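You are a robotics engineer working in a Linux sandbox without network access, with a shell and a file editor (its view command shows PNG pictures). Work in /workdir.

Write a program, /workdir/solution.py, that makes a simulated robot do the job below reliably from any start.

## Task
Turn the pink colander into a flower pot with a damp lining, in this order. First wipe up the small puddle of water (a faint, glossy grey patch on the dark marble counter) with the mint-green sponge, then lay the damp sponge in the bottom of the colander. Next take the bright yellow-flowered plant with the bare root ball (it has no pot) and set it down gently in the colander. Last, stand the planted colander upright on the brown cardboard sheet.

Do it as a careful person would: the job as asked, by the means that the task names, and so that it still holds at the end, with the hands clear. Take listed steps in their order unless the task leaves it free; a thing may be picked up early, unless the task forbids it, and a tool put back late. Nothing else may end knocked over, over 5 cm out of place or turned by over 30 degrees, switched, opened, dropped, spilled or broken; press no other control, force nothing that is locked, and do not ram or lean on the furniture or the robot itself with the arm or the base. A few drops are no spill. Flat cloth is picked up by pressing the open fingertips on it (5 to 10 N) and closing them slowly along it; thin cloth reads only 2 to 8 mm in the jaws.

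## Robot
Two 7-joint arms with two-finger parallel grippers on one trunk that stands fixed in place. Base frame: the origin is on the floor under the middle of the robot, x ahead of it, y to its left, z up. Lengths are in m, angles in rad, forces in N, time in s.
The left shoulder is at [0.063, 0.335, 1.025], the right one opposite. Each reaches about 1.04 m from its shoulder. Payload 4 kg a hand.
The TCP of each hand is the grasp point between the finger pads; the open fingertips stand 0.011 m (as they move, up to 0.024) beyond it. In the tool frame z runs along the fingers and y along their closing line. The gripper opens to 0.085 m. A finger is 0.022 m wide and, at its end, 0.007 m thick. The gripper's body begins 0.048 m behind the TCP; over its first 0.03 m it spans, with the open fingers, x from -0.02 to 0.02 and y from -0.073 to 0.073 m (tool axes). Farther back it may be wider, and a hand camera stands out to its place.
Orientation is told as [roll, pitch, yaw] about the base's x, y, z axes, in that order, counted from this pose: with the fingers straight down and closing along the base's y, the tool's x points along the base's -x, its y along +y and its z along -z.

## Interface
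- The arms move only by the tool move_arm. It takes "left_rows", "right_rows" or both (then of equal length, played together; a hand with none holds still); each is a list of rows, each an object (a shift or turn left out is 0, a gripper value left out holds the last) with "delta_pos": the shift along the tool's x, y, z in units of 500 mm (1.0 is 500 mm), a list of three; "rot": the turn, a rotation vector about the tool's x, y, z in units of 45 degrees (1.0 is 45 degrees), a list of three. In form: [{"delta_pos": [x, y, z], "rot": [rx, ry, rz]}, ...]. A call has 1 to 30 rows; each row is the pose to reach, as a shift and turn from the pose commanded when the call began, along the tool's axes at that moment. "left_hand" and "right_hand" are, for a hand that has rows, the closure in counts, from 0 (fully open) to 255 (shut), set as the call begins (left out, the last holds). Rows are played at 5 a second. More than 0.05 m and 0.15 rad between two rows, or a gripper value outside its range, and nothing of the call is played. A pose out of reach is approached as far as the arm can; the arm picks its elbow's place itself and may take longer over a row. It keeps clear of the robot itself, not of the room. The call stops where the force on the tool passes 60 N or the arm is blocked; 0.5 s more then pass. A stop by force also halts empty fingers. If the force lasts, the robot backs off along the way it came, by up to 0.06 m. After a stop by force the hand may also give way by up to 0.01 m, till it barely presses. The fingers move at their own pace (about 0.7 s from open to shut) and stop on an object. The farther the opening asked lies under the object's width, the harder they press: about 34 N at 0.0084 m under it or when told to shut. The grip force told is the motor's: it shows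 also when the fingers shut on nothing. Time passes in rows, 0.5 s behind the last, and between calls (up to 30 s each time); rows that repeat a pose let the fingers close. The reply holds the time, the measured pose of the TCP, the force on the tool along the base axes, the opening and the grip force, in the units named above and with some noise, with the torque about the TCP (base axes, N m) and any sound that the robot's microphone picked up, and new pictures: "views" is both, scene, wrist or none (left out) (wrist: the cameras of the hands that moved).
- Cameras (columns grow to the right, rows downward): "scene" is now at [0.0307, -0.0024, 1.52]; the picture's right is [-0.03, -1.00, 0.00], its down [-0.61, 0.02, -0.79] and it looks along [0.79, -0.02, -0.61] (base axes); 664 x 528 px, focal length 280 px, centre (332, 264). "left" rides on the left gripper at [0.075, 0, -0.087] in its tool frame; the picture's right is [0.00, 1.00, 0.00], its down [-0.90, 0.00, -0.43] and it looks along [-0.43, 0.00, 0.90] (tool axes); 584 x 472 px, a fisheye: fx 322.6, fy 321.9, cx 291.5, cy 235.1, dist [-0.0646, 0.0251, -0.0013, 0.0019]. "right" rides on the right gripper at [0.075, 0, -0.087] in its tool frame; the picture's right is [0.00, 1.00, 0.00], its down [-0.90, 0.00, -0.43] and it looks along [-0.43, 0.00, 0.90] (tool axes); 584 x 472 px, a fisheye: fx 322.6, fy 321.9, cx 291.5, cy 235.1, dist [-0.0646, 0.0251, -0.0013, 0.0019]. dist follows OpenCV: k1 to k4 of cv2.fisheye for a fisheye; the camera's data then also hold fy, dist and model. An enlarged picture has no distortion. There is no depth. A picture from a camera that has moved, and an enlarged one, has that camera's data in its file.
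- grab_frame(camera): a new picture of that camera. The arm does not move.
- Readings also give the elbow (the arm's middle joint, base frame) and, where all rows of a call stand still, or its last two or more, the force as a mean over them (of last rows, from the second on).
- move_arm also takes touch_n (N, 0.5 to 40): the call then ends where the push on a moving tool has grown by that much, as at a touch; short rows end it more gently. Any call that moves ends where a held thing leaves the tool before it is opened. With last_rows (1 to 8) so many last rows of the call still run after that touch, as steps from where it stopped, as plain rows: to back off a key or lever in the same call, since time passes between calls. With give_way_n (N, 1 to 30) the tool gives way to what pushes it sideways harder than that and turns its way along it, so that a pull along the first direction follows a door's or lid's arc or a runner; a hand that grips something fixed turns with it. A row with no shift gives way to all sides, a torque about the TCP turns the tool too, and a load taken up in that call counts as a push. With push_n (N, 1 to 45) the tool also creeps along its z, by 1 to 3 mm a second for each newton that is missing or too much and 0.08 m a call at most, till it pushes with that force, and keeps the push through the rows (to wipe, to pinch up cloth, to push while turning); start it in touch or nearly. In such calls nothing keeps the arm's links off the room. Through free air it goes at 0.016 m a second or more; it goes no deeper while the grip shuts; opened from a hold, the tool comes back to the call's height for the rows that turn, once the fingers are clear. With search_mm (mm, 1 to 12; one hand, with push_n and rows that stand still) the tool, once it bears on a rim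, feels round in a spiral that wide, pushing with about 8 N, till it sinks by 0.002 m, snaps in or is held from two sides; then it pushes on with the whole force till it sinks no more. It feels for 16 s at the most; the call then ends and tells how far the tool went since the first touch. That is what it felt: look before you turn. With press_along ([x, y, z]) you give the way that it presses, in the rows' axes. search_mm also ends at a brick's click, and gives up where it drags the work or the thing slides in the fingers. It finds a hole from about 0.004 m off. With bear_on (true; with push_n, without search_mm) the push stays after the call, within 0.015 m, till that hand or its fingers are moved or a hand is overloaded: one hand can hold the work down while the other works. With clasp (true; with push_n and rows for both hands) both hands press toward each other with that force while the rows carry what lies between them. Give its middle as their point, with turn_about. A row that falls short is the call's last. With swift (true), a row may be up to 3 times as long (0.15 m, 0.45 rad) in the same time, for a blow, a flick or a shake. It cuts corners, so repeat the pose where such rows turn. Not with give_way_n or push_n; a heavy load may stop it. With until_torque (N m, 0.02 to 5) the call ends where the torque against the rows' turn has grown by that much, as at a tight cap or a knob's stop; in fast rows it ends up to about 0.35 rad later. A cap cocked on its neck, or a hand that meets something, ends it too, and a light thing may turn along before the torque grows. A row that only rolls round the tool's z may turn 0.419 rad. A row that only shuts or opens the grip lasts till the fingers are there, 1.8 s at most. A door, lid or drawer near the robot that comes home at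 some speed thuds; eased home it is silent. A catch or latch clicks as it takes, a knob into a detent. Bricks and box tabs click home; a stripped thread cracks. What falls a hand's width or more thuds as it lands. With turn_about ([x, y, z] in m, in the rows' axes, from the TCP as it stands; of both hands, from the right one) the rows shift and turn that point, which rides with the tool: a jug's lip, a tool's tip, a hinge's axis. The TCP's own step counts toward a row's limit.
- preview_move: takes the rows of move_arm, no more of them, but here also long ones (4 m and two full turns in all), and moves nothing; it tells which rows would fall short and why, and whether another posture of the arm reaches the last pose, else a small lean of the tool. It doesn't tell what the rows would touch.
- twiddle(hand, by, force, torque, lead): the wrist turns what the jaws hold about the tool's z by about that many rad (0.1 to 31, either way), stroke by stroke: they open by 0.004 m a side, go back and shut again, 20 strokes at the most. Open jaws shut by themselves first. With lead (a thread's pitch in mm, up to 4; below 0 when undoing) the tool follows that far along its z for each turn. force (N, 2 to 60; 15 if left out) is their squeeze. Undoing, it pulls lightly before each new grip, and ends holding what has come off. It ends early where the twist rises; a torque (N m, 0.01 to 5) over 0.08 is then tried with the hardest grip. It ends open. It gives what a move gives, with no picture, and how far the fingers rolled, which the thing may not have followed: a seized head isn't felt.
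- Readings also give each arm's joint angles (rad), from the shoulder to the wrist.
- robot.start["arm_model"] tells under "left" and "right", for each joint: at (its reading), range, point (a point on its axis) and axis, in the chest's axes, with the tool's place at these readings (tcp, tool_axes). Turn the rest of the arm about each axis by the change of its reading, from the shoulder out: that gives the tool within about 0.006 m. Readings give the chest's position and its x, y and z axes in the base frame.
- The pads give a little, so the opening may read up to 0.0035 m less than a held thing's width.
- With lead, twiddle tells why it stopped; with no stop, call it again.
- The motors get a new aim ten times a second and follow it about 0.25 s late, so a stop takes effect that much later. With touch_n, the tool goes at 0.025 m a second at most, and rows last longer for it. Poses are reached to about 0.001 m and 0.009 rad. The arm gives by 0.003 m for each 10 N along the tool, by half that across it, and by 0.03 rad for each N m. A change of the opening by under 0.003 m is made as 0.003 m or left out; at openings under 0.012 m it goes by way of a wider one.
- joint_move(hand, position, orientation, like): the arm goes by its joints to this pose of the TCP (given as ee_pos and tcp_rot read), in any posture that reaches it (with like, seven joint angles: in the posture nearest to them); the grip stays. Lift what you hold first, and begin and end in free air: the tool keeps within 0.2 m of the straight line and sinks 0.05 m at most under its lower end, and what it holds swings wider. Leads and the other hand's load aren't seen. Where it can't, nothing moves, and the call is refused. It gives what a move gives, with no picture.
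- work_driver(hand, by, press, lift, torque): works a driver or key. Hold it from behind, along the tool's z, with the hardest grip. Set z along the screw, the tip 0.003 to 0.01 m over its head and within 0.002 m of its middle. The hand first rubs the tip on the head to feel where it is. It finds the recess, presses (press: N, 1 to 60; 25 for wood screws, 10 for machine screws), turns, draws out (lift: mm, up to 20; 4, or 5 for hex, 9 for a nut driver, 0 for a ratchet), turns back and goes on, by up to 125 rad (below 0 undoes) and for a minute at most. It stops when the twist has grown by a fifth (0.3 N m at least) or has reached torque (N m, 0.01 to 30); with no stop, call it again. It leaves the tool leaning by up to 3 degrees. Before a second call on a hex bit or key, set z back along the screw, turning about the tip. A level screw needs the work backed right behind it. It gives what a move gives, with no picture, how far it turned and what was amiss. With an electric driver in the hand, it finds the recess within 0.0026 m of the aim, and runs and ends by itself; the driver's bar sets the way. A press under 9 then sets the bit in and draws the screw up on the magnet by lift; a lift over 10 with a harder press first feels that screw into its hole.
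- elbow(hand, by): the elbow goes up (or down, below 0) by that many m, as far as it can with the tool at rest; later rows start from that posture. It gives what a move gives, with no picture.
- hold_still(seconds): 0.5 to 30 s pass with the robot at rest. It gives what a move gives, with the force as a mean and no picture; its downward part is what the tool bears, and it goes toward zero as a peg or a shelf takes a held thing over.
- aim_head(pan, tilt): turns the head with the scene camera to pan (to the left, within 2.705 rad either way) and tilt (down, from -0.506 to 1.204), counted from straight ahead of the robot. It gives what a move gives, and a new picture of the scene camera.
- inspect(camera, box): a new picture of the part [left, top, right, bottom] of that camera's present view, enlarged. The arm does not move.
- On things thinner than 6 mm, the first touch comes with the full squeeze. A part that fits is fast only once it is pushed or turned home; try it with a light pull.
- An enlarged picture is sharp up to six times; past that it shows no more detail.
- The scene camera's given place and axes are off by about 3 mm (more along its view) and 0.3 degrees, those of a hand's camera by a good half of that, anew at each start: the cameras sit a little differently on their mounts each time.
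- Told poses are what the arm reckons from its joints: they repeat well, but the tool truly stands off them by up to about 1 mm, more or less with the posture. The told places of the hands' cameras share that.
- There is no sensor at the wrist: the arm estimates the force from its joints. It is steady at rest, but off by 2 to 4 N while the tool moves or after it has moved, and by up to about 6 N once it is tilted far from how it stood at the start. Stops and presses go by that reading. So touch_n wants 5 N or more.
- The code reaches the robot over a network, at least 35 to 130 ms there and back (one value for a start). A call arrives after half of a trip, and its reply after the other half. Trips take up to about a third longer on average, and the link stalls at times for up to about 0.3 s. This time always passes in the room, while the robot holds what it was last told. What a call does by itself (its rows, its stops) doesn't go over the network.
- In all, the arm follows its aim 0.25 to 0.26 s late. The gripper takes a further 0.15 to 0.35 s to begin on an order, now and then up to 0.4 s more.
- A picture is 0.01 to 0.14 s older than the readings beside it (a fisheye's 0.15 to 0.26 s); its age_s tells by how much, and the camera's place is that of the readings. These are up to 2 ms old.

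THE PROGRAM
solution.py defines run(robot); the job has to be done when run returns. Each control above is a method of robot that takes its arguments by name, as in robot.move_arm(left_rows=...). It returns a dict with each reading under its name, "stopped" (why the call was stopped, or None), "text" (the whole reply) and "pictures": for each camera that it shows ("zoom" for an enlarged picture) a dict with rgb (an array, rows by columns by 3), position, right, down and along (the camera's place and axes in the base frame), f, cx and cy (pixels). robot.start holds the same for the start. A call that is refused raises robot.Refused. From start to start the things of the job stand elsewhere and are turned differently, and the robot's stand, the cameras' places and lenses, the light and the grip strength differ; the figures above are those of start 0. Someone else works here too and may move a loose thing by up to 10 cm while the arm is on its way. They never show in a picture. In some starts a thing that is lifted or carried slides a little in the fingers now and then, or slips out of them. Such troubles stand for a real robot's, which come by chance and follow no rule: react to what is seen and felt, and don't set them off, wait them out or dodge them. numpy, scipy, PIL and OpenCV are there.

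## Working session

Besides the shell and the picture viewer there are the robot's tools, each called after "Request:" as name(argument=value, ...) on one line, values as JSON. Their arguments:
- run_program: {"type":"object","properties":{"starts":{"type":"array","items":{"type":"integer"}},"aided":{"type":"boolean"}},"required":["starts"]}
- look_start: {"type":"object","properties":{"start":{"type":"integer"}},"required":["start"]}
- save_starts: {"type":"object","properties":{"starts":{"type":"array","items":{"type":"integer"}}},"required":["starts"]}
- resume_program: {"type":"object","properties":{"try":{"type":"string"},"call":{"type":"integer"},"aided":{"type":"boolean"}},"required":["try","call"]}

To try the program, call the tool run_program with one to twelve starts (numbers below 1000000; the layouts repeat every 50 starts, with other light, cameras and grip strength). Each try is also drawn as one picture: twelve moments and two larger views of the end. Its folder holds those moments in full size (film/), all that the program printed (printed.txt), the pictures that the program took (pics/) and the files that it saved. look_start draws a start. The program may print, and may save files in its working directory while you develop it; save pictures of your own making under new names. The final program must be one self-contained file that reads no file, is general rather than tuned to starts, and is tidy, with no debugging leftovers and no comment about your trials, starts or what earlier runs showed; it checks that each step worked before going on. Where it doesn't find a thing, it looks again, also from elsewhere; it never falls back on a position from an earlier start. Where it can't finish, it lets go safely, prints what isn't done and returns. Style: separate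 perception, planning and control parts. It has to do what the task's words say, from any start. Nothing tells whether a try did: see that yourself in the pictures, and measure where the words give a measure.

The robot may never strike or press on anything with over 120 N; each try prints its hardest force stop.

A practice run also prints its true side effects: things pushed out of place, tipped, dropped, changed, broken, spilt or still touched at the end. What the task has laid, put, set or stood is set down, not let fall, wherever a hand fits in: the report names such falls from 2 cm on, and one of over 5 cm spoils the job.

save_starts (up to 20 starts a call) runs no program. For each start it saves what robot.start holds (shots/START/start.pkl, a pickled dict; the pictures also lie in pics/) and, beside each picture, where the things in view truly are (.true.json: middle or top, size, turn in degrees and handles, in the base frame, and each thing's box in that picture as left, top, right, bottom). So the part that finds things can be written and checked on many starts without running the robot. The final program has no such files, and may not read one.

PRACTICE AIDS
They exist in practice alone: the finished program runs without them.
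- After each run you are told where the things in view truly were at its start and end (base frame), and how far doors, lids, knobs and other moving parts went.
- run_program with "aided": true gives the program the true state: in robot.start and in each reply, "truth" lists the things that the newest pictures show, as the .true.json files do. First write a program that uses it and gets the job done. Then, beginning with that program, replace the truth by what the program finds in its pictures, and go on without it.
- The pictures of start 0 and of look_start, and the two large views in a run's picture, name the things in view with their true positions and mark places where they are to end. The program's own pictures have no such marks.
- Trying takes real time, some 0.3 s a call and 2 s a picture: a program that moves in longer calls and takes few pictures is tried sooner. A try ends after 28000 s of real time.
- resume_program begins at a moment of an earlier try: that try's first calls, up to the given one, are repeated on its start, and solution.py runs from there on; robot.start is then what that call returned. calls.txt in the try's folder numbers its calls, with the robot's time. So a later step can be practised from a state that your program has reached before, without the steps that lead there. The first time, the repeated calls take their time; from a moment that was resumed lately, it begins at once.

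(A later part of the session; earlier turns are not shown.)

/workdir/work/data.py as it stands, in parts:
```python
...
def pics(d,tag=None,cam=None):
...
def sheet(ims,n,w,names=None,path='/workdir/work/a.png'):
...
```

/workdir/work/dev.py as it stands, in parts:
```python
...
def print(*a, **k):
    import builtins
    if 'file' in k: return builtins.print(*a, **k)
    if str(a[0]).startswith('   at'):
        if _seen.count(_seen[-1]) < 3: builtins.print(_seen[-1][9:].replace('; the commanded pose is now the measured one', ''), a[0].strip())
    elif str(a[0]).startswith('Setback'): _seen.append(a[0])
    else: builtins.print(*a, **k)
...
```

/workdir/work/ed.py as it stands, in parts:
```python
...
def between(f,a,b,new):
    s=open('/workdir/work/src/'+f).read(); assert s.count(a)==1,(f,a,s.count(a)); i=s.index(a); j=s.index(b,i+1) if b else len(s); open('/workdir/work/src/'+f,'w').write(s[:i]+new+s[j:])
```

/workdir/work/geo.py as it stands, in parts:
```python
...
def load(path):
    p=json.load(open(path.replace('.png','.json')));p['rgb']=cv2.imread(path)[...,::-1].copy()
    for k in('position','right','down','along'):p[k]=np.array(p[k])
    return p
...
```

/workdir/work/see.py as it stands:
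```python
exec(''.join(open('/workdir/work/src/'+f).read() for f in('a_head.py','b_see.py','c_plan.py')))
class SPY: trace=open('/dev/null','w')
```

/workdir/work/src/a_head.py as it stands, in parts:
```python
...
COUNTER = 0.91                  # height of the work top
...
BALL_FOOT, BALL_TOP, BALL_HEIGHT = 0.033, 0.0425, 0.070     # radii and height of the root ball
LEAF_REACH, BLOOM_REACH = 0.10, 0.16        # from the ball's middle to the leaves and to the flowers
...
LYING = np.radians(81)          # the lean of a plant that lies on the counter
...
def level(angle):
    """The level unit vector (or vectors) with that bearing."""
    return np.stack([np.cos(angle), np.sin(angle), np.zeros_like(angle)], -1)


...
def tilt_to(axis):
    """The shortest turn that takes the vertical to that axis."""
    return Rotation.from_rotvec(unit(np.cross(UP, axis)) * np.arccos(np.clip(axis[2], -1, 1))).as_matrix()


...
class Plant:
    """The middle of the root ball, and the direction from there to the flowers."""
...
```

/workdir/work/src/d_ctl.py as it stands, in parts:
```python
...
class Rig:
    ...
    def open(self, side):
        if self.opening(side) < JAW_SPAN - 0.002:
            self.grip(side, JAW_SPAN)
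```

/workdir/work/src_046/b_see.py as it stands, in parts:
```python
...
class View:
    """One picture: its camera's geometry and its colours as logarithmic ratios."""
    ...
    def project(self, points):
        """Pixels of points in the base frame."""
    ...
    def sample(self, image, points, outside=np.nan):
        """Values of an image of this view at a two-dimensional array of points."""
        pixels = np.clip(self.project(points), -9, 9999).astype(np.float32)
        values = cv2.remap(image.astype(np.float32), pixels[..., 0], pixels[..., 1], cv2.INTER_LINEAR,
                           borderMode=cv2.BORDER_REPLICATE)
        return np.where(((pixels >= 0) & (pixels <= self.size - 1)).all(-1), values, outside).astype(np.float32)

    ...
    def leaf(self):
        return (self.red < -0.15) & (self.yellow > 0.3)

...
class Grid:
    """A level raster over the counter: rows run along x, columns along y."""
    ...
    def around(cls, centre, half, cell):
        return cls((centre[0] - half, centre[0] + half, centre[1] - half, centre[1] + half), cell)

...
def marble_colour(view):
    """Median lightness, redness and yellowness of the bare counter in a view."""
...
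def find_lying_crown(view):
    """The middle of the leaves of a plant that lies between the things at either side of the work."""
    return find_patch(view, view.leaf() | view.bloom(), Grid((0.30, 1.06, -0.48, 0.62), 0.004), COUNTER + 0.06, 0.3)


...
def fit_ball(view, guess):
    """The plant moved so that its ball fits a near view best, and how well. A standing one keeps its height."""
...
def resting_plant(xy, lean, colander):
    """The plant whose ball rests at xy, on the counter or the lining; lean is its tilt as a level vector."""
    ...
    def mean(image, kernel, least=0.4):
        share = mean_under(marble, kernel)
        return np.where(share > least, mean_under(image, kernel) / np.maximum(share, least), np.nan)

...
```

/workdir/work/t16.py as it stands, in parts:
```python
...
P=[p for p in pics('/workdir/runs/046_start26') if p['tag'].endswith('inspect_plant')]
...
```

```bash
cd /workdir/work; cat src/e_job.py
```

```text
# ------------------------------------------------------------------ the job

ATTEMPTS = 10
SPONGE_SQUEEZE, BALL_SQUEEZE = 0.052, 0.070     # openings asked of the jaws
BALL_PRELOAD = 0.003    # the jaws hold the tapered ball this far under its width, so that they cannot squeeze it out


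@dataclass
class Load:
    """What a hand holds, and the hand's way from free air to where it can set that down again."""
    thing: str
    side: str
    way: list = ()
    width: float = None             # of the root ball, where it was gripped
    slide: Callable = None          # measures how the root ball has moved in the jaws since


class Job:
    """The steps of the job. Each looks before it acts, checks what it did, and raises Setback otherwise."""

    def __init__(self, robot):
        self.rig = Rig(robot)
        self.load = None
        self.puddle = self.colander = self.plant = self.sheet = None
        self.dry = self.lined = self.planted = False
        self.upset = False              # the last step was broken off
        self.lining_yaw = None          # of the sponge, as long as it is known to lie squarely in the colander
        self.bench = None               # where the colander was lined
        self.head_error = np.zeros(3)   # of the scene camera at the colander, as a hand's camera shows it

    def next_step(self):
        """Look at the counter and tell which step is due; None once the job is done."""
        if self.upset:
            self.retreat()
            self.upset = False
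        self.survey()
        if not self.dry:
            return self.wipe
        if not self.lined:
            return self.line
        self.sheet = self.search('cardboard sheet', find_sheet)
        self.locate_plant()
        self.planted = self.plant.tilt < UPRIGHT and gap(self.plant.ball, self.colander.place) < RIM_RADIUS
        if self.planted:
            return None if on_sheet(self.sheet, self.colander.place, FOOT_RADIUS + 0.015) else self.stand
        if self.colander.place[0] > self.bench[0] + 0.12:
            return self.fetch
        if self.plant.tilt > UPRIGHT:
            return self.raise_plant
        return self.line if self.lining_yaw is None else self.pot

    def left_to_do(self):
        steps = ['wipe up the puddle', 'lay the sponge in the colander', 'set the plant in the colander',
                 'stand the colander on the cardboard']
        return steps[self.dry + self.lined + self.planted:]

    # ---- letting go

    def put_down(self, rest):
        """Lower what the hand holds toward that pose until it bears, and leave it the way that the hand came."""
        rig, side, way = self.rig, self.load.side, self.load.way
        if rig.pose(side).point[2] > rest.point[2] + 0.05:
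            rig.move(side, rest.shifted(0.04 * UP), step=0.012, spin=0.05)
        rig.feel(side, rest.shifted(-0.008 * UP), touch=9)
        rig.grip(side, JAW_SPAN)
        self.load = None
        rig.move(side, *way[-2::-1], step=0.008)

    def put_plant_down(self):
        """Stand the held plant on the counter; the hand makes up for any pitch of the plant in the jaws."""
        rig, side, rest = self.rig, self.load.side, self.load.way[-1]
        if gap(rig.pose(side).point, rest.point) > 0.03:
            rig.move(side, cradled(rig.pose(side), 0.0), cradled(rest), spin=0.05)
        if rig.pose(side).point[2] > rest.point[2] + 0.1:
            rig.move(side, rest.shifted(0.09 * UP).tipped(CRADLE))
        if self.holds_plant():
            slide = self.load.slide()
            pitch = np.radians(5) if slide is None else slide[2]
            self.put_down(rest.tipped(np.clip(pitch, 0, np.radians(14))))

    def retreat(self):
        """After a setback: set down anything but the sponge, and draw the hands out of the work."""
        if self.load and self.load.thing == 'colander':
            self.set_colander_down()
        elif self.load and self.load.thing == 'plant' and self.holds_plant():
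            self.put_plant_down()
        for side in SHOULDER:
            pose = self.rig.pose(side)
            if pose.point[2] < CARRY_HEIGHT + 0.01:
                self.rig.play(side, [pose.backed(0.06).shifted(0.04 * UP)], 0.012)

    def lay_sponge_back(self):
        if self.load and self.load.thing == 'sponge':
            self.rig.travel(self.load.side, self.load.way[0], self.posts())
            self.put_down(self.load.way[-1])

    def give_up(self):
        """Leave the hands empty and clear, as far as that can be done safely."""
        for act in (self.retreat, self.lay_sponge_back, self.clear_hands):
            try:
                act()
            except Setback as setback:
                print(f'Setback: {setback}.')

    # ---- looking

    def posts(self):
        return (colander_posts(self.colander) if self.colander else []) + (plant_posts(self.plant) if self.plant else [])

    def free_hands(self):
        return [side for side in SHOULDER if self.load is None or side != self.load.side]

    def views(self):
        """Ever more views of the counter: from the head, then from the free hands."""
        for pan in (0.0, 0.45, -0.45):
            yield self.rig.look_round(pan)
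        for side in self.free_hands():
            for direction in (0.0, -0.7 * OUTWARD[side]):
                self.rig.travel(side, outstretched(side, direction, 0.5, 1.27, 0.75), self.posts())
                view = self.rig.look(side)
                self.rig.park(side, self.posts())
                yield view

    def search(self, name, finder):
        for view in self.views():
            found = finder(view)
            if found is not None:
                return found
        raise Setback(f'the {name} was not found')

    def clear_hands(self):
        for side in self.free_hands():
            self.rig.park(side, self.posts())
            self.rig.open(side)

    def survey(self):
        """Clear the view, and find the colander and the plant, which the arms have to go round."""
        self.clear_hands()
        floor = self.colander.place[2] if self.colander else COUNTER
        rough = self.search('colander', lambda view: find_rim(view, floor=floor))
        view = self.rig.zoom(rough + 0.1 * UP, 0.18)
        place = find_rim(view, rough, floor)
        place = rough if place is None else place
        self.colander = Spot(place - self.head_error, find_handles(view, place))
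        bloom = find_bloom(self.rig.overview)
        self.plant = None if bloom is None else Plant(bloom - BLOOM_REACH * UP, UP)

    def locate_colander(self, side):
        """The colander's exact place, from a hand over it."""
        expected = self.colander.place
        place = find_rim(self.rig.look(side), expected, expected[2])
        if place is None or gap(place, expected) > 0.022:
            raise Setback('the colander has been moved')
        self.colander.place = place
        return place

    def watch_counter(self, side, point):
        """Two views of a place on the counter, from the head and from that hand."""
        heading = bearing(point - SHOULDER[side]) - 0.35 * OUTWARD[side]
        lookout = Pose(point - 0.22 * level(heading) + 0.17 * UP, hand_axes(heading, np.radians(36)))
        self.rig.travel(side, lookout, self.posts())
        return [self.rig.zoom(point, 0.17), self.rig.look(side)]

    def inspect_puddle(self, view):
        """The puddle that this view shows, if it also looks wet from nearby; or None."""
        for rough in wet_patches([view]):
            if wet_patches([view, self.rig.zoom(rough, 0.17)], rough):
                side = min(SHOULDER, key=lambda arm: gap(SHOULDER[arm], rough))
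                patches = wet_patches(self.watch_counter(side, rough), rough)
                self.rig.park(side, self.posts())
                if patches:
                    return patches[0]
        return None

    # ---- the sponge

    def locate_sponge(self, view, near=None):
        """The sponge on the counter or in the colander."""
        inside = find_sponge(view, self.colander.place, COUNTER + LINING_HEIGHT)
        if inside is not None and gap(inside.place, self.colander.place) < 0.07:
            return inside
        return find_sponge(view, near)

    def take_sponge(self):
        rig = self.rig
        sponge = self.search('sponge', self.locate_sponge)
        inside = sponge.place[2] > COUNTER
        plan = plan_sponge_grasp(sponge, [] if inside else self.posts())
        if plan is None:
            raise Setback('no hand can get at the sponge')
        side, grasp = plan
        rig.travel(side, grasp.backed(0.15), self.posts())
        for height in (0.06, 0.03):
            seen = self.locate_sponge(rig.look(side), sponge.place)
            if seen is None or gap(seen.place, sponge.place) > 0.025:
                raise Setback('the sponge is no longer where it was seen')
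            grasp = Pose(seen.place + SPONGE_GRIP * UP, turn('z', wrap(seen.yaw - sponge.yaw, np.pi)) @ grasp.axes)
            sponge = seen
            rig.move(side, grasp.backed(height), step=0.018)
        if rig.feel(side, grasp) and rig.pose(side).point[2] > grasp.point[2] + (0.025 if inside else 0.008):
            raise Setback('the fingers landed on the sponge')
        self.load = Load('sponge', side, [grasp.backed(0.14), grasp])
        rig.grip(side, SPONGE_SQUEEZE)
        rig.move(side, grasp.shifted((0.14 if inside else 0.04) * UP), step=0.014)
        self.check_sponge()

    def check_sponge(self):
        side = self.load.side
        if not sponge_in_jaws(self.rig.look(side), self.rig.pose(side)):
            self.load = None
            raise Setback('the sponge is not in the hand')

    def wipe(self):
        rig = self.rig
        if self.puddle is None:
            self.puddle = self.search('puddle', self.inspect_puddle)
        if self.load is None:
            self.take_sponge()
        side = self.load.side
        ends = plan_stroke(side, self.puddle, self.posts())
        if ends is None:
            raise Setback('there is no room to wipe')
        across = 0.012 * ends[0].axes[:, 0]
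        corners = [ends[0].shifted(across), ends[1].shifted(across), ends[1].shifted(-across), ends[0].shifted(-across)]
        rig.travel(side, corners[0].shifted(0.06 * UP), self.posts())
        rig.move(side, corners[0].shifted(0.025 * UP))
        self.check_sponge()
        if not rig.feel(side, corners[0].shifted(-0.008 * UP), touch=5):
            raise Setback('the sponge did not meet the counter')
        z = rig.pose(side).point[2]
        stopped = rig.play(side, [corner.raised_to(z) for corner in corners[1:]], 0.012, push_n=5)
        if stopped:
            raise Setback(stopped)
        rig.move(side, rig.pose(side).shifted(0.06 * UP), step=0.015)
        self.check_sponge()
        rest = wet_patches(self.watch_counter(side, self.puddle), self.puddle, size=0.014)
        if rest:
            self.puddle = rest[0]
            raise Setback('some water is left')
        self.dry = True

    def line(self):
        rig = self.rig
        if self.load is None:
            self.take_sponge()
        side = self.load.side
        heading = plan_release_heading('right', self.colander)
        if heading is None:
            raise Setback('the colander is out of reach')
        above = min((Pose(self.colander.place + 0.2 * UP, hand_axes(heading + half)) for half in (0, np.pi)),
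                    key=lambda pose: twist(side, pose))
        rig.travel(side, above, self.posts())
        self.check_sponge()
        expected = self.colander.place
        place = self.locate_colander(side)
        self.head_error = self.head_error + expected - place
        down = Pose(place + (LINING_HEIGHT + SPONGE_GRIP) * UP, above.axes)
        rig.move(side, down.shifted(0.09 * UP), down.shifted(0.02 * UP), step=0.015)
        rig.feel(side, down.shifted(-0.012 * UP), touch=5)
        rig.grip(side, SPONGE_WIDTH + 0.012)
        self.load = None
        rig.move(side, down.shifted(0.04 * UP), down.shifted(0.135 * UP), step=0.02)
        lining = find_sponge(rig.look(side), place, COUNTER + LINING_HEIGHT)
        if lining is None or gap(lining.place, place) > 0.01 or abs(wrap(lining.yaw - heading, np.pi)) > 0.3:
            raise Setback('the sponge does not lie squarely in the bottom of the colander')
        self.lined, self.lining_yaw, self.bench = True, lining.yaw, place

    # ---- the plant

    def inspect_plant(self, view):
        """The plant that this view shows, from a closer look by the head and one by a hand; or None."""
        rig = self.rig
        near = find_crown(view)
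        plan = None if near is None else plan_lookout(near, rig.overview.origin)
        if plan is None:
            return None
        side, lookout = plan
        from_head = rig.zoom(near, 0.32)
        rig.travel(side, lookout, self.posts())
        from_hand = rig.look(side)
        rig.park(side, self.posts())
        return find_plant([from_head, from_hand], near, self.colander.place)

    def locate_plant(self):
        plant = self.search('plant', self.inspect_plant)
        if plant.tilt < UPRIGHT and gap(plant.ball, self.colander.place) > RIM_RADIUS:
            floor = self.sheet.place[2] if on_sheet(self.sheet, plant.ball, 0.0) else COUNTER
            plant = Plant(at_height(plant.ball, floor + BALL_HEIGHT / 2), UP)
        self.plant = plant

    def take_plant(self, side, heading):
        """Lift the plant by its root ball."""
        rig = self.rig
        rig.travel(side, ball_way(self.plant, heading)[0], self.posts())
        for _ in range(2):
            plant, fit = fit_ball(rig.look(side), self.plant)
            if fit < (0.3 if plant.tilt > UPRIGHT else 0.4):
                raise Setback('the plant is no longer where it was seen')
            if plant.tilt > UPRIGHT:
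                heading += bearing(plant.axis) - bearing(self.plant.axis)
            self.plant, way = plant, ball_way(plant, heading)
            rig.move(side, way[1])
        rig.move(side, *way[2:], step=0.007)
        self.load = Load('plant', side, way)
        if not self.grip_ball():
            raise Setback('the jaws missed the root ball')
        first, grasp = rig.look(side), rig.pose(side)
        self.load.width = rig.opening(side)
        self.load.slide = lambda: ball_slide(first, rig.look(side), plant, grasp)
        rig.move(side, grasp.shifted(0.012 * UP), step=0.005)
        rig.move(side, grasp.shifted(0.08 * UP).tipped(CRADLE), cradled(grasp), step=0.016)

    def grip_ball(self):
        """Close the jaws on the root ball and ease them; tells whether there is a ball between them."""
        rig, side = self.rig, self.load.side
        rig.grip(side, BALL_SQUEEZE)
        if rig.opening(side) < BALL_SQUEEZE + BALL_PRELOAD:
            self.load = None
            rig.grip(side, JAW_SPAN)
            return False
        rig.grip(side, rig.opening(side) - BALL_PRELOAD)
        return True

    def holds_plant(self):
        """Whether the root ball still keeps the jaws apart; in doubt they are closed anew."""
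        return self.rig.opening(self.load.side) > self.rig.asked[self.load.side] + 0.0012 or self.grip_ball()

    def check_plant(self):
        if not self.holds_plant():
            raise Setback('the plant is not in the hand')
        slide = self.load.slide()
        same_width = abs(self.rig.opening(self.load.side) - self.load.width) < 0.0003
        if not (same_width if slide is None else fit_for_planting(slide)):
            raise Setback('the plant has slid in the jaws')

    def raise_plant(self):
        """Take up the fallen plant, and stand it on a bare place."""
        inside = gap(self.plant.ball, self.colander.place) < RIM_RADIUS
        for side, heading in plan_fallen_grasps(self.plant, (wall_posts if inside else colander_posts)(self.colander)):
            plan = plan_standing_place(side, bare_places(self.rig.overview), self.colander)
            if plan is not None:
                break
        else:
            raise Setback('no hand can get at the fallen plant')
        if inside:
            self.lining_yaw = None
        self.take_plant(side, heading)
        self.load.way = ball_way(*plan)
        self.rig.travel(side, cradled(self.load.way[-1]), colander_posts(self.colander), HAND_WITH_PLANT)
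        self.plant = plan[0]
        self.put_plant_down()

    def pot(self):
        rig, side = self.rig, 'right'
        approach = plan_standing_grasp(self.plant, colander_posts(self.colander))
        if approach is None:
            raise Setback('the hand cannot get at the root ball')
        heading = plan_release_heading(side, self.colander, self.lining_yaw)
        if heading is None:
            raise Setback('the colander is out of reach')
        release = release_pose(self.colander, heading)
        self.take_plant(side, approach)
        self.check_plant()
        rig.move(side, plan_hover(side, rig.pose(side), release), step=0.022, spin=0.05)
        self.check_plant()
        seen = self.colander.place + self.head_error
        if colander_strays(rig.zoom(seen + 0.08 * UP, 0.27), seen):
            raise Setback('the colander has been moved')
        rig.move(side, release.shifted(0.06 * UP), release.shifted(0.016 * UP), step=0.01, spin=0.04)
        rig.feel(side, release)
        self.check_plant()
        rig.grip(side, JAW_SPAN)
        self.load, self.plant = None, resting_plant(self.colander.place, np.zeros(2), self.colander.place)
        clear = drawn_out(rig.pose(side))
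        prop = clear.backed(0.032)
        rig.move(side, clear, prop, step=0.006, spin=0.03)
        rig.feel(side, prop.shifted(-0.02 * UP), step=0.002)      # a touch on the rim lets the plant settle against the hand
        rig.call('hold_still', seconds=1.0)
        rig.move(side, prop, clear.backed(0.05), step=0.004)
        rig.move(side, clear.backed(0.13), step=0.012)
        rig.look(side) #DEV
        rig.move(side, clear.backed(0.13).shifted(0.1 * UP - 0.02 * level(heading)))

    # ---- the colander

    def carry_colander(self, goal):
        """Take the colander by its wall, carry it just clear of the counter, and set it down at the goal."""
        rig = self.rig
        if self.colander.yaw is None:
            self.colander.yaw = bearing(self.colander.place - rig.overview.origin)
        plan = plan_colander_grasp(self.colander, goal, [] if self.planted else plant_posts(self.plant))
        if plan is None:
            raise Setback("no hand can get at the colander's wall")
        side, heading, roll = plan
        grasp = wall_pose(self.colander.place, heading, roll)
        rig.grip(side, 0.045)
        rig.travel(side, grasp.backed(0.12), self.posts())
        grasp = wall_pose(self.locate_colander(side), heading, roll)
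        rig.move(side, grasp.backed(0.06), step=0.015)
        if rig.feel(side, grasp):
            raise Setback("the fingers met the colander's rim")
        self.load = Load('colander', side)
        rig.grip(side, 0.0)
        rig.move(side, grasp.shifted(0.018 * UP), step=0.004)
        if rig.opening(side) < 0.0015:
            raise Setback("the colander's wall is not in the jaws")
        down, _ = plan_set_down(side, goal, roll)
        rig.move(side, down.shifted(0.016 * UP), step=0.014, spin=0.04)
        rig.look(side) #DEV
        self.set_colander_down(goal[2])

    def set_colander_down(self, floor=COUNTER):
        rig, side = self.rig, self.load.side
        pose = rig.pose(side)
        rig.feel(side, pose.raised_to(floor + WALL_GRIP - 0.002), touch=9)
        rig.grip(side, 0.04)
        self.load, self.lining_yaw = None, None
        self.colander = Spot(at_height(pose.point + WALL_RADIUS * level(bearing(pose.axes[:, 2])), floor))
        self.plant = resting_plant(self.colander.place, np.zeros(2), self.colander.place)
        rig.move(side, rig.pose(side).backed(0.08), step=0.012)

    def stand(self):
        self.carry_colander(self.sheet.place)

    def fetch(self):
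        """Bring the colander back to where the hands can work in it."""
        self.carry_colander(self.bench)


def run(robot):
    job = Job(robot)
    tries = Counter()
    while True:
        step = job.next_step
        try:
            step = job.next_step()
            if step is None:
                print('The job is done.')
                return
            tries[step] += 1
            if tries[step] <= ATTEMPTS:
                step()
        except Setback as setback:
            print(f'Setback: {setback}.')
            job.upset = True
            print(f'   at {SPY.n} {SPY.tag}') #DEV
            tries[job.next_step] += step == job.next_step
        if max(tries.values()) > ATTEMPTS:
            job.give_up()
            print('Not done:', '; '.join(job.left_to_do()) + '.')
            return
```

```bash
cd /workdir/work; cat t16.py; ls ../runs | awk -F_ '{print $1}' | sort | uniq -c | tail -25; cat > t17.py <<'E'
# collect inspect_plant pairs
import sys,pickle
from data import *
out=[];seen=set()
for d in sorted(glob.glob('/workdir/runs/0[345]*')):
    try: P=[p for p in pics(d) if p['tag'].endswith('inspect_plant')]
    except Exception as e: print(d,e); continue
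    for a,b in zip(P,P[1:]):
        if a['cam']!='zoom' or b['cam'] not in('left','right'): continue
        t=b['truth'].get('yellow kalanchoe')
        if not t: continue
        k=(os.path.basename(d),tuple(np.round(t['centre'],2)))
        if k in seen: continue
        seen.add(k); out.append((a['file'],b['file'],t,b['truth']['colander']))
print(len(out), sum(o[2]['tilt']>30 for o in out))
for o in out:
    if o[2]['tilt']>13: print(o[0][14:],o[2])
pickle.dump(out,open('pairs.pkl','wb'))
E
python t17.py
```

```text
import sys
from data import *
from see import *
P=[p for p in pics('/workdir/runs/046_start26') if p['tag'].endswith('inspect_plant')]
S=[(a,b) for a,b in zip(P[::2],P[1::2]) if b['truth']['yellow kalanchoe']['tilt']>70]
ims=[]
for a,b in (S[0],S[-1]):
  for p in (a,b):
    v=View(p); m=marble_colour(v); print(np.round(m,2))
    ims+=[np.clip((v.shade-m[0])*100+128,0,255),np.clip((v.red-m[1])*500+128,0,255),np.clip((v.yellow-m[2])*500+128,0,255)]
sheet(ims,3,420)
      1 025
      1 026
      8 027
      1 028
      1 029
      1 030
      6 031
      1 032
      1 033
      1 034
      1 035
      1 036
      1 037
      1 038
      1 039
      5 040
      1 041
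      1 042
      6 043
      6 044
     12 045
     12 046
      9 047
      7 048
      7 049
116 29
044_start0/pics/097_zoom.png {'name': 'yellow kalanchoe', 'centre': [0.224, -0.734, 1.31], 'size': [0.104, 0.141, 0.225], 'yaw': 131.0, 'tilt': 52, 'foot_top_z': [1.19, 1.43]}
044_start0/pics/127_zoom.png {'name': 'yellow kalanchoe', 'centre': [0.529, -0.339, 1.329], 'size': [0.104, 0.141, 0.225], 'yaw': -108.0, 'tilt': 21, 'foot_top_z': [1.201, 1.457]}
044_start0/pics/140_zoom.png {'name': 'yellow kalanchoe', 'centre': [0.437, -0.088, 1.329], 'size': [0.104, 0.141, 0.225], 'yaw': -78.0, 'tilt': 22, 'foot_top_z': [1.2, 1.457]}
044_start0/pics/151_zoom.png {'name': 'yellow kalanchoe', 'centre': [0.224, -0.736, 1.307], 'size': [0.104, 0.141, 0.225], 'yaw': 133.0, 'tilt': 56, 'foot_top_z': [1.191, 1.422]}
044_start0/pics/179_zoom.png {'name': 'yellow kalanchoe', 'centre': [0.607, -0.499, 1.321], 'size': [0.104, 0.141, 0.225], 'yaw': -127.0, 'tilt': 38, 'foot_top_z': [1.192, 1.451]}
044_start0/pics/190_zoom.png {'name': 'yellow kalanchoe', 'centre': [0.225, -0.739, 1.298], 'size': [0.104, 0.141, 0.225], 'yaw': 140.0, 'tilt': 69, 'foot_top_z': [1.198, 1.397]}
044_start0/pics/365_zoom.png {'name': 'yellow kalanchoe', 'centre': [0.615, -0.495, 1.321], 'size': [0.104, 0.141, 0.225], 'yaw': -127.0, 'tilt': 39, 'foot_top_z': [1.192, 1.449]}
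044_start0/pics/459_zoom.png {'name': 'yellow kalanchoe', 'centre': [0.746, -0.645, 1.321], 'size': [0.104, 0.141, 0.225], 'yaw': -157.0, 'tilt': 40, 'foot_top_z': [1.193, 1.449]}
044_start1/pics/103_zoom.png {'name': 'yellow kalanchoe', 'centre': [0.404, -0.688, 0.955], 'size': [0.104, 0.141, 0.225], 'yaw': -20.0, 'tilt': 81, 'foot_top_z': [0.866, 1.043]}
044_start2/pics/101_zoom.png {'name': 'yellow kalanchoe', 'centre': [0.235, -0.698, 0.966], 'size': [0.104, 0.141, 0.225], 'yaw': 41.0, 'tilt': 81, 'foot_top_z': [0.871, 1.06]}
044_start2/pics/142_zoom.png {'name': 'yellow kalanchoe', 'centre': [0.252, -0.661, 0.957], 'size': [0.104, 0.141, 0.225], 'yaw': -31.0, 'tilt': 81, 'foot_top_z': [0.878, 1.035]}
044_start5/pics/108_zoom.png {'name': 'yellow kalanchoe', 'centre': [0.234, -0.726, 1.315], 'size': [0.104, 0.141, 0.225], 'yaw': 31.0, 'tilt': 61, 'foot_top_z': [1.192, 1.439]}
044_start5/pics/122_zoom.png {'name': 'yellow kalanchoe', 'centre': [0.575, -0.571, 1.333], 'size': [0.104, 0.141, 0.225], 'yaw': 141.0, 'tilt': 30, 'foot_top_z': [1.196, 1.47]}
044_start5/pics/150_zoom.png {'name': 'yellow kalanchoe', 'centre': [0.235, -0.727, 1.314], 'size': [0.104, 0.141, 0.225], 'yaw': 30.0, 'tilt': 63, 'foot_top_z': [1.192, 1.436]}
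044_start5/pics/163_zoom.png {'name': 'yellow kalanchoe', 'centre': [0.608, -0.549, 1.332], 'size': [0.104, 0.141, 0.225], 'yaw': 140.0, 'tilt': 33, 'foot_top_z': [1.195, 1.47]}
044_start5/pics/203_zoom.png {'name': 'yellow kalanchoe', 'centre': [0.618, -0.551, 1.332], 'size': [0.104, 0.141, 0.225], 'yaw': 140.0, 'tilt': 36, 'foot_top_z': [1.194, 1.469]}
044_start5/pics/243_zoom.png {'name': 'yellow kalanchoe', 'centre': [0.628, -0.529, 1.329], 'size': [0.104, 0.141, 0.225], 'yaw': 138.0, 'tilt': 44, 'foot_top_z': [1.193, 1.465]}
044_start5/pics/282_zoom.png {'name': 'yellow kalanchoe', 'centre': [0.618, -0.543, 1.329], 'size': [0.104, 0.141, 0.225], 'yaw': 138.0, 'tilt': 44, 'foot_top_z': [1.192, 1.465]}
044_start5/pics/291_zoom.png {'name': 'yellow kalanchoe', 'centre': [0.236, -0.735, 1.305], 'size': [0.104, 0.141, 0.225], 'yaw': 26.0, 'tilt': 77, 'foot_top_z': [1.202, 1.409]}
044_start5/pics/330_zoom.png {'name': 'yellow kalanchoe', 'centre': [0.236, -0.734, 1.305], 'size': [0.104, 0.141, 0.225], 'yaw': 26.0, 'tilt': 77, 'foot_top_z': [1.202, 1.409]}
044_start6/pics/116_zoom.png {'name': 'yellow kalanchoe', 'centre': [0.607, -0.534, 1.332], 'size': [0.104, 0.141, 0.225], 'yaw': 137.0, 'tilt': 33, 'foot_top_z': [1.195, 1.468]}
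044_start6/pics/126_zoom.png {'name': 'yellow kalanchoe', 'centre': [0.235, -0.727, 1.314], 'size': [0.104, 0.141, 0.225], 'yaw': 28.0, 'tilt': 64, 'foot_top_z': [1.195, 1.432]}
044_start6/pics/189_zoom.png {'name': 'yellow kalanchoe', 'centre': [0.607, -0.538, 1.331], 'size': [0.104, 0.141, 0.225], 'yaw': 137.0, 'tilt': 33, 'foot_top_z': [1.195, 1.468]}
044_start6/pics/259_zoom.png {'name': 'yellow kalanchoe', 'centre': [0.584, -0.554, 1.331], 'size': [0.104, 0.141, 0.225], 'yaw': 138.0, 'tilt': 33, 'foot_top_z': [1.195, 1.468]}
044_start6/pics/293_zoom.png {'name': 'yellow kalanchoe', 'centre': [0.596, -0.545, 1.332], 'size': [0.104, 0.141, 0.225], 'yaw': 137.0, 'tilt': 32, 'foot_top_z': [1.195, 1.468]}
044_start6/pics/361_zoom.png {'name': 'yellow kalanchoe', 'centre': [0.603, -0.538, 1.332], 'size': [0.104, 0.141, 0.225], 'yaw': 137.0, 'tilt': 33, 'foot_top_z': [1.195, 1.468]}
044_start6/pics/370_zoom.png {'name': 'yellow kalanchoe', 'centre': [0.234, -0.727, 1.314], 'size': [0.104, 0.141, 0.225], 'yaw': 28.0, 'tilt': 64, 'foot_top_z': [1.195, 1.433]}
046_start20/pics/098_zoom.png {'name': 'yellow kalanchoe', 'centre': [0.669, 0.475, 0.955], 'size': [0.104, 0.141, 0.225], 'yaw': -22.0, 'tilt': 81, 'foot_top_z': [0.866, 1.043]}
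046_start25/pics/140_zoom.png {'name': 'yellow kalanchoe', 'centre': [0.583, 0.424, 0.966], 'size': [0.104, 0.141, 0.225], 'yaw': 97.0, 'tilt': 81, 'foot_top_z': [0.871, 1.06]}
046_start26/pics/106_zoom.png {'name': 'yellow kalanchoe', 'centre': [0.455, 0.397, 1.018], 'size': [0.104, 0.141, 0.225], 'yaw': 45.0, 'tilt': 37, 'foot_top_z': [0.892, 1.145]}
046_start26/pics/212_zoom.png {'name': 'yellow kalanchoe', 'centre': [0.613, 0.375, 0.956], 'size': [0.104, 0.141, 0.225], 'yaw': -14.0, 'tilt': 81, 'foot_top_z': [0.878, 1.035]}
046_start26/pics/414_zoom.png {'name': 'yellow kalanchoe', 'centre': [0.889, 0.24, 0.961], 'size': [0.104, 0.141, 0.225], 'yaw': 55.0, 'tilt': 81, 'foot_top_z': [0.882, 1.04]}
```

```bash
cd /workdir/work; cat > t18.py <<'E'
import sys,pickle
from data import *
from see import *
from geo import load
O=pickle.load(open('pairs.pkl','rb'))
S=[o for o in O if o[2]['tilt']>30 and o[2]['centre'][2]<1.1 and o[2]['centre'][1]>-.6]+[o for o in O if o[2]['tilt']<13][::14]
ims=[]
for a,b,t,c in S:
  for f in (a,b):
    p=load(f); v=View(p); l,r,y=marble_colour(v)
    red=cv2.GaussianBlur(v.red,(0,0),2); yel=cv2.GaussianBlur(v.yellow,(0,0),2)
    soil=(v.shade<l-0.25)&(red>r+0.02)&(yel>y)&(red<r+0.35)&(yel<y+0.35)
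    im=np.clip(p['rgb']*1.3,0,255); im[soil]=(255,0,255); ims.append(im)
print(len(S))
sheet(ims,6,320)
E
python t18.py
```

```text
11
```

View /workdir/work/a.png

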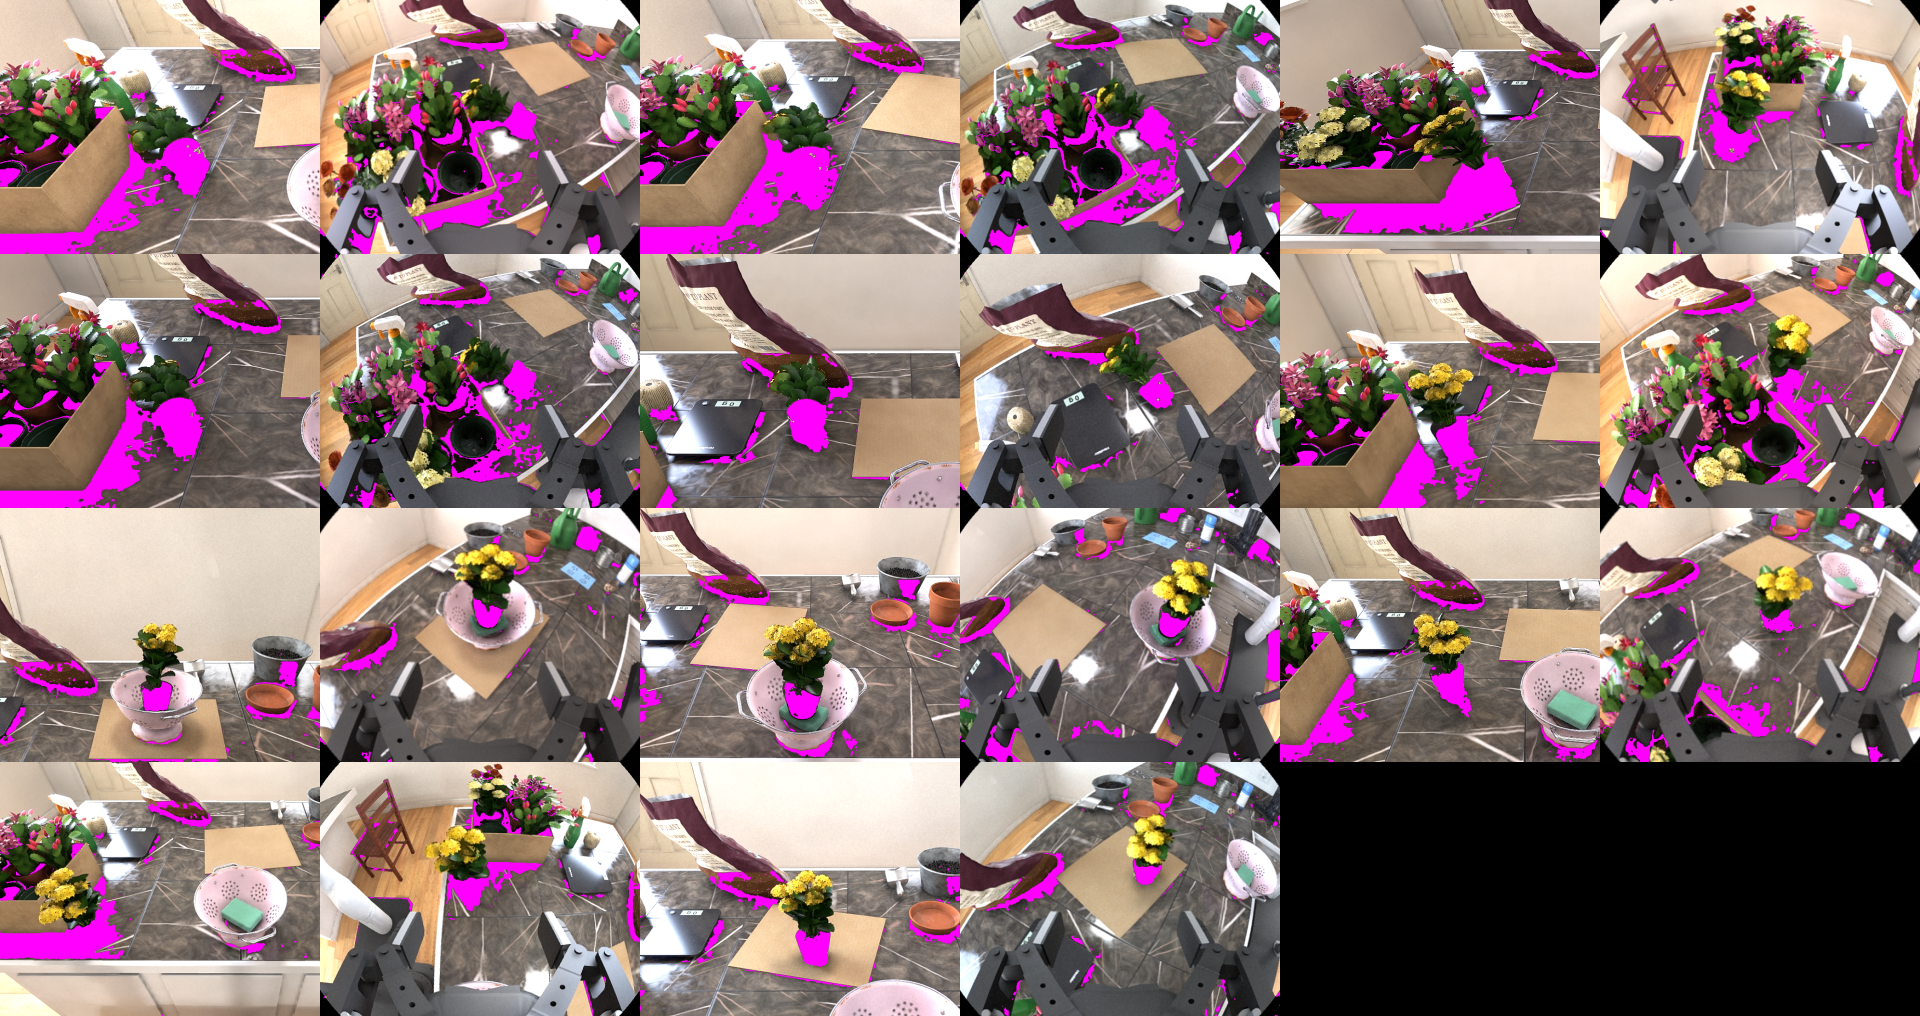

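```bash
cd /workdir/work; cat > /tmp/e.py <<'E'
from ed import *
between('b_see.py','def ball_contrast(','def fit_ball(','''def ball_outline(view, plant):
    """Points round the root ball's outline in that view, and the outward direction at each."""
    circle = level(np.linspace(0, 2 * np.pi, 32, endpoint=False)) @ tilt_to(plant.axis).T
    half = BALL_HEIGHT / 2 * plant.axis
    corners = plant.ball + np.vstack([BALL_FOOT * circle - half, BALL_TOP * circle + half])
    order = cv2.convexHull(view.project(corners).astype(np.float32), returnPoints=False)[:, 0]
    hull = corners[np.append(order, order[0])]
    run = np.append(0, np.cumsum(np.linalg.norm(np.diff(hull, axis=0), axis=1)))
    edge = np.column_stack([np.interp(np.linspace(0, run[-1], 72, endpoint=False), run, c) for c in hull.T])
    outward = np.cross(np.roll(edge, -1, 0) - np.roll(edge, 1, 0), edge - view.origin)
    return edge, outward * np.sign((outward * (edge - plant.ball)).sum()) / np.linalg.norm(outward, axis=1, keepdims=True)


def ball_contrast(view, plant, shifts):
    """For each shift of the plant: how well its ball's outline parts dark soil from something lighter."""
    edge, outward = ball_outline(view, plant)
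    points = edge + np.reshape(shifts, (-1, 1, 3))
    bare = ~view.leaf()
    steps = [np.nan_to_num(view.sample(view.shade, points + width * outward) - view.sample(view.shade, points - width * outward))
             * view.sample(bare, points - width * outward, 0) for width in (0.0012, 0.0025, 0.005)]
    return np.clip(np.array(steps) / 0.35, -0.5, 1).mean((0, 2))


def soil_map(view):
    """How much each pixel looks like soil, from 0 to 1: darker and warmer than the marble."""
    light, red, yellow = marble_colour(view)
    warm = cv2.GaussianBlur(view.red, (0, 0), 2) - red
    return np.clip((light - view.shade) / 0.5, 0, 1) * np.clip(warm / 0.05 + 0.4, 0, 1) * (warm < 0.35)


def ball_filling(view, soil, plant, shifts):
    """For each shift of the plant: the share of soil inside its ball's outline."""
    edge = ball_outline(view, plant)[0][::4]
    inside = np.vstack([plant.ball + share * (edge - plant.ball) for share in (0.4, 0.75)])
    return view.sample(soil, inside + np.reshape(shifts, (-1, 1, 3)), 0).mean(1)


''')
E
PYTHONPATH=. python /tmp/e.py; cat ed.py; cat > t19.py <<'E'
import sys,pickle,time
from data import *
from see import *
from geo import load
O=pickle.load(open('pairs.pkl','rb'))
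S=[o for o in O if o[2]['tilt']>30 and o[2]['centre'][2]<1.1 and o[2]['centre'][1]>-.6]
ims=[]
for a,b,t,c in S:
    P=[load(a),load(b)]; V=[View(p) for p in P]; soil=[soil_map(v) for v in V]
    col=np.array(c['centre']); col[2]=COUNTER
    # exhaustive
    shifts=Grid.around((0,0),0.2,0.008).points(0.0).reshape(-1,3)
    best=[]
    for d in np.radians(np.arange(0,360,15)):
        pl=resting_plant(np.array(t['centre'][:2]),LYING*level(d)[:2],np.zeros(3))
        e=np.mean([ball_contrast(v,pl,shifts) for v in V],0); f=np.mean([ball_filling(v,s,pl,shifts) for v,s in zip(V,soil)],0)
        k=np.argmax(e+0.4*f); best.append((e[k]+.4*f[k],e[k],f[k],np.degrees(d),pl.ball+shifts[k],pl.axis))
    best.sort(key=lambda x:-x[0])
    print(t['centre'],t['tilt'],[np.round(x,2) for x in best[0][:5]], 'crown',find_lying_crown(V[0]),find_lying_crown(V[1]))
    pl=Plant(best[0][4],best[0][5])
    for p,v,s in zip(P,V,soil):
        im=np.clip(p['rgb']*1.3,0,255).astype(np.uint8).copy()
        cv2.polylines(im,[v.project(ball_outline(v,pl)[0]).astype(np.int32)],True,(255,0,255),1)
        cv2.circle(im,tuple(v.project(pl.ball+LEAF_REACH*pl.axis).astype(int).tolist()),5,(0,255,255),-1)
        ims+=[im,s*255]
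sheet(ims,4,400)
E
python t19.py
```

```text
def sub(f,a,b):
    s=open('/workdir/work/src/'+f).read(); assert s.count(a)==1,(f,a,s.count(a)); open('/workdir/work/src/'+f,'w').write(s.replace(a,b))
def between(f,a,b,new):
    s=open('/workdir/work/src/'+f).read(); assert s.count(a)==1,(f,a,s.count(a)); i=s.index(a); j=s.index(b,i+1) if b else len(s); open('/workdir/work/src/'+f,'w').write(s[:i]+new+s[j:])
[0.669, 0.475, 0.955] 81 [np.float32(0.84), np.float32(0.45), np.float32(0.99), np.float64(300.0), array([0.62, 0.42, 0.95])] crown [0.71495982 0.51451353 0.97      ] [0.71409944 0.49501334 0.97      ]
[0.583, 0.424, 0.966] 81 [np.float32(0.77), np.float32(0.37), np.float32(0.99), np.float64(210.0), array([0.51, 0.38, 0.95])] crown [0.63439475 0.43632362 0.97      ] [0.70059237 0.56834878 0.97      ]
[0.455, 0.397, 1.018] 37 [np.float32(0.71), np.float32(0.34), np.float32(0.94), np.float64(45.0), array([0.45, 0.35, 0.95])] crown [0.56996576 0.48760481 0.97      ] [0.4753825  0.48333744 0.97      ]
[0.613, 0.375, 0.956] 81 [np.float32(0.84), np.float32(0.44), np.float32(0.99), np.float64(30.0), array([0.56, 0.32, 0.95])] crown [0.67504577 0.39476874 0.97      ] [0.66195064 0.39003763 0.97      ]
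[0.889, 0.24, 0.961] 81 [np.float32(0.72), np.float32(0.39), np.float32(0.82), np.float64(105.0), array([0.81, 0.22, 0.95])] crown [0.97216088 0.24789654 0.97      ] [0.94450389 0.23586457 0.97      ]
```

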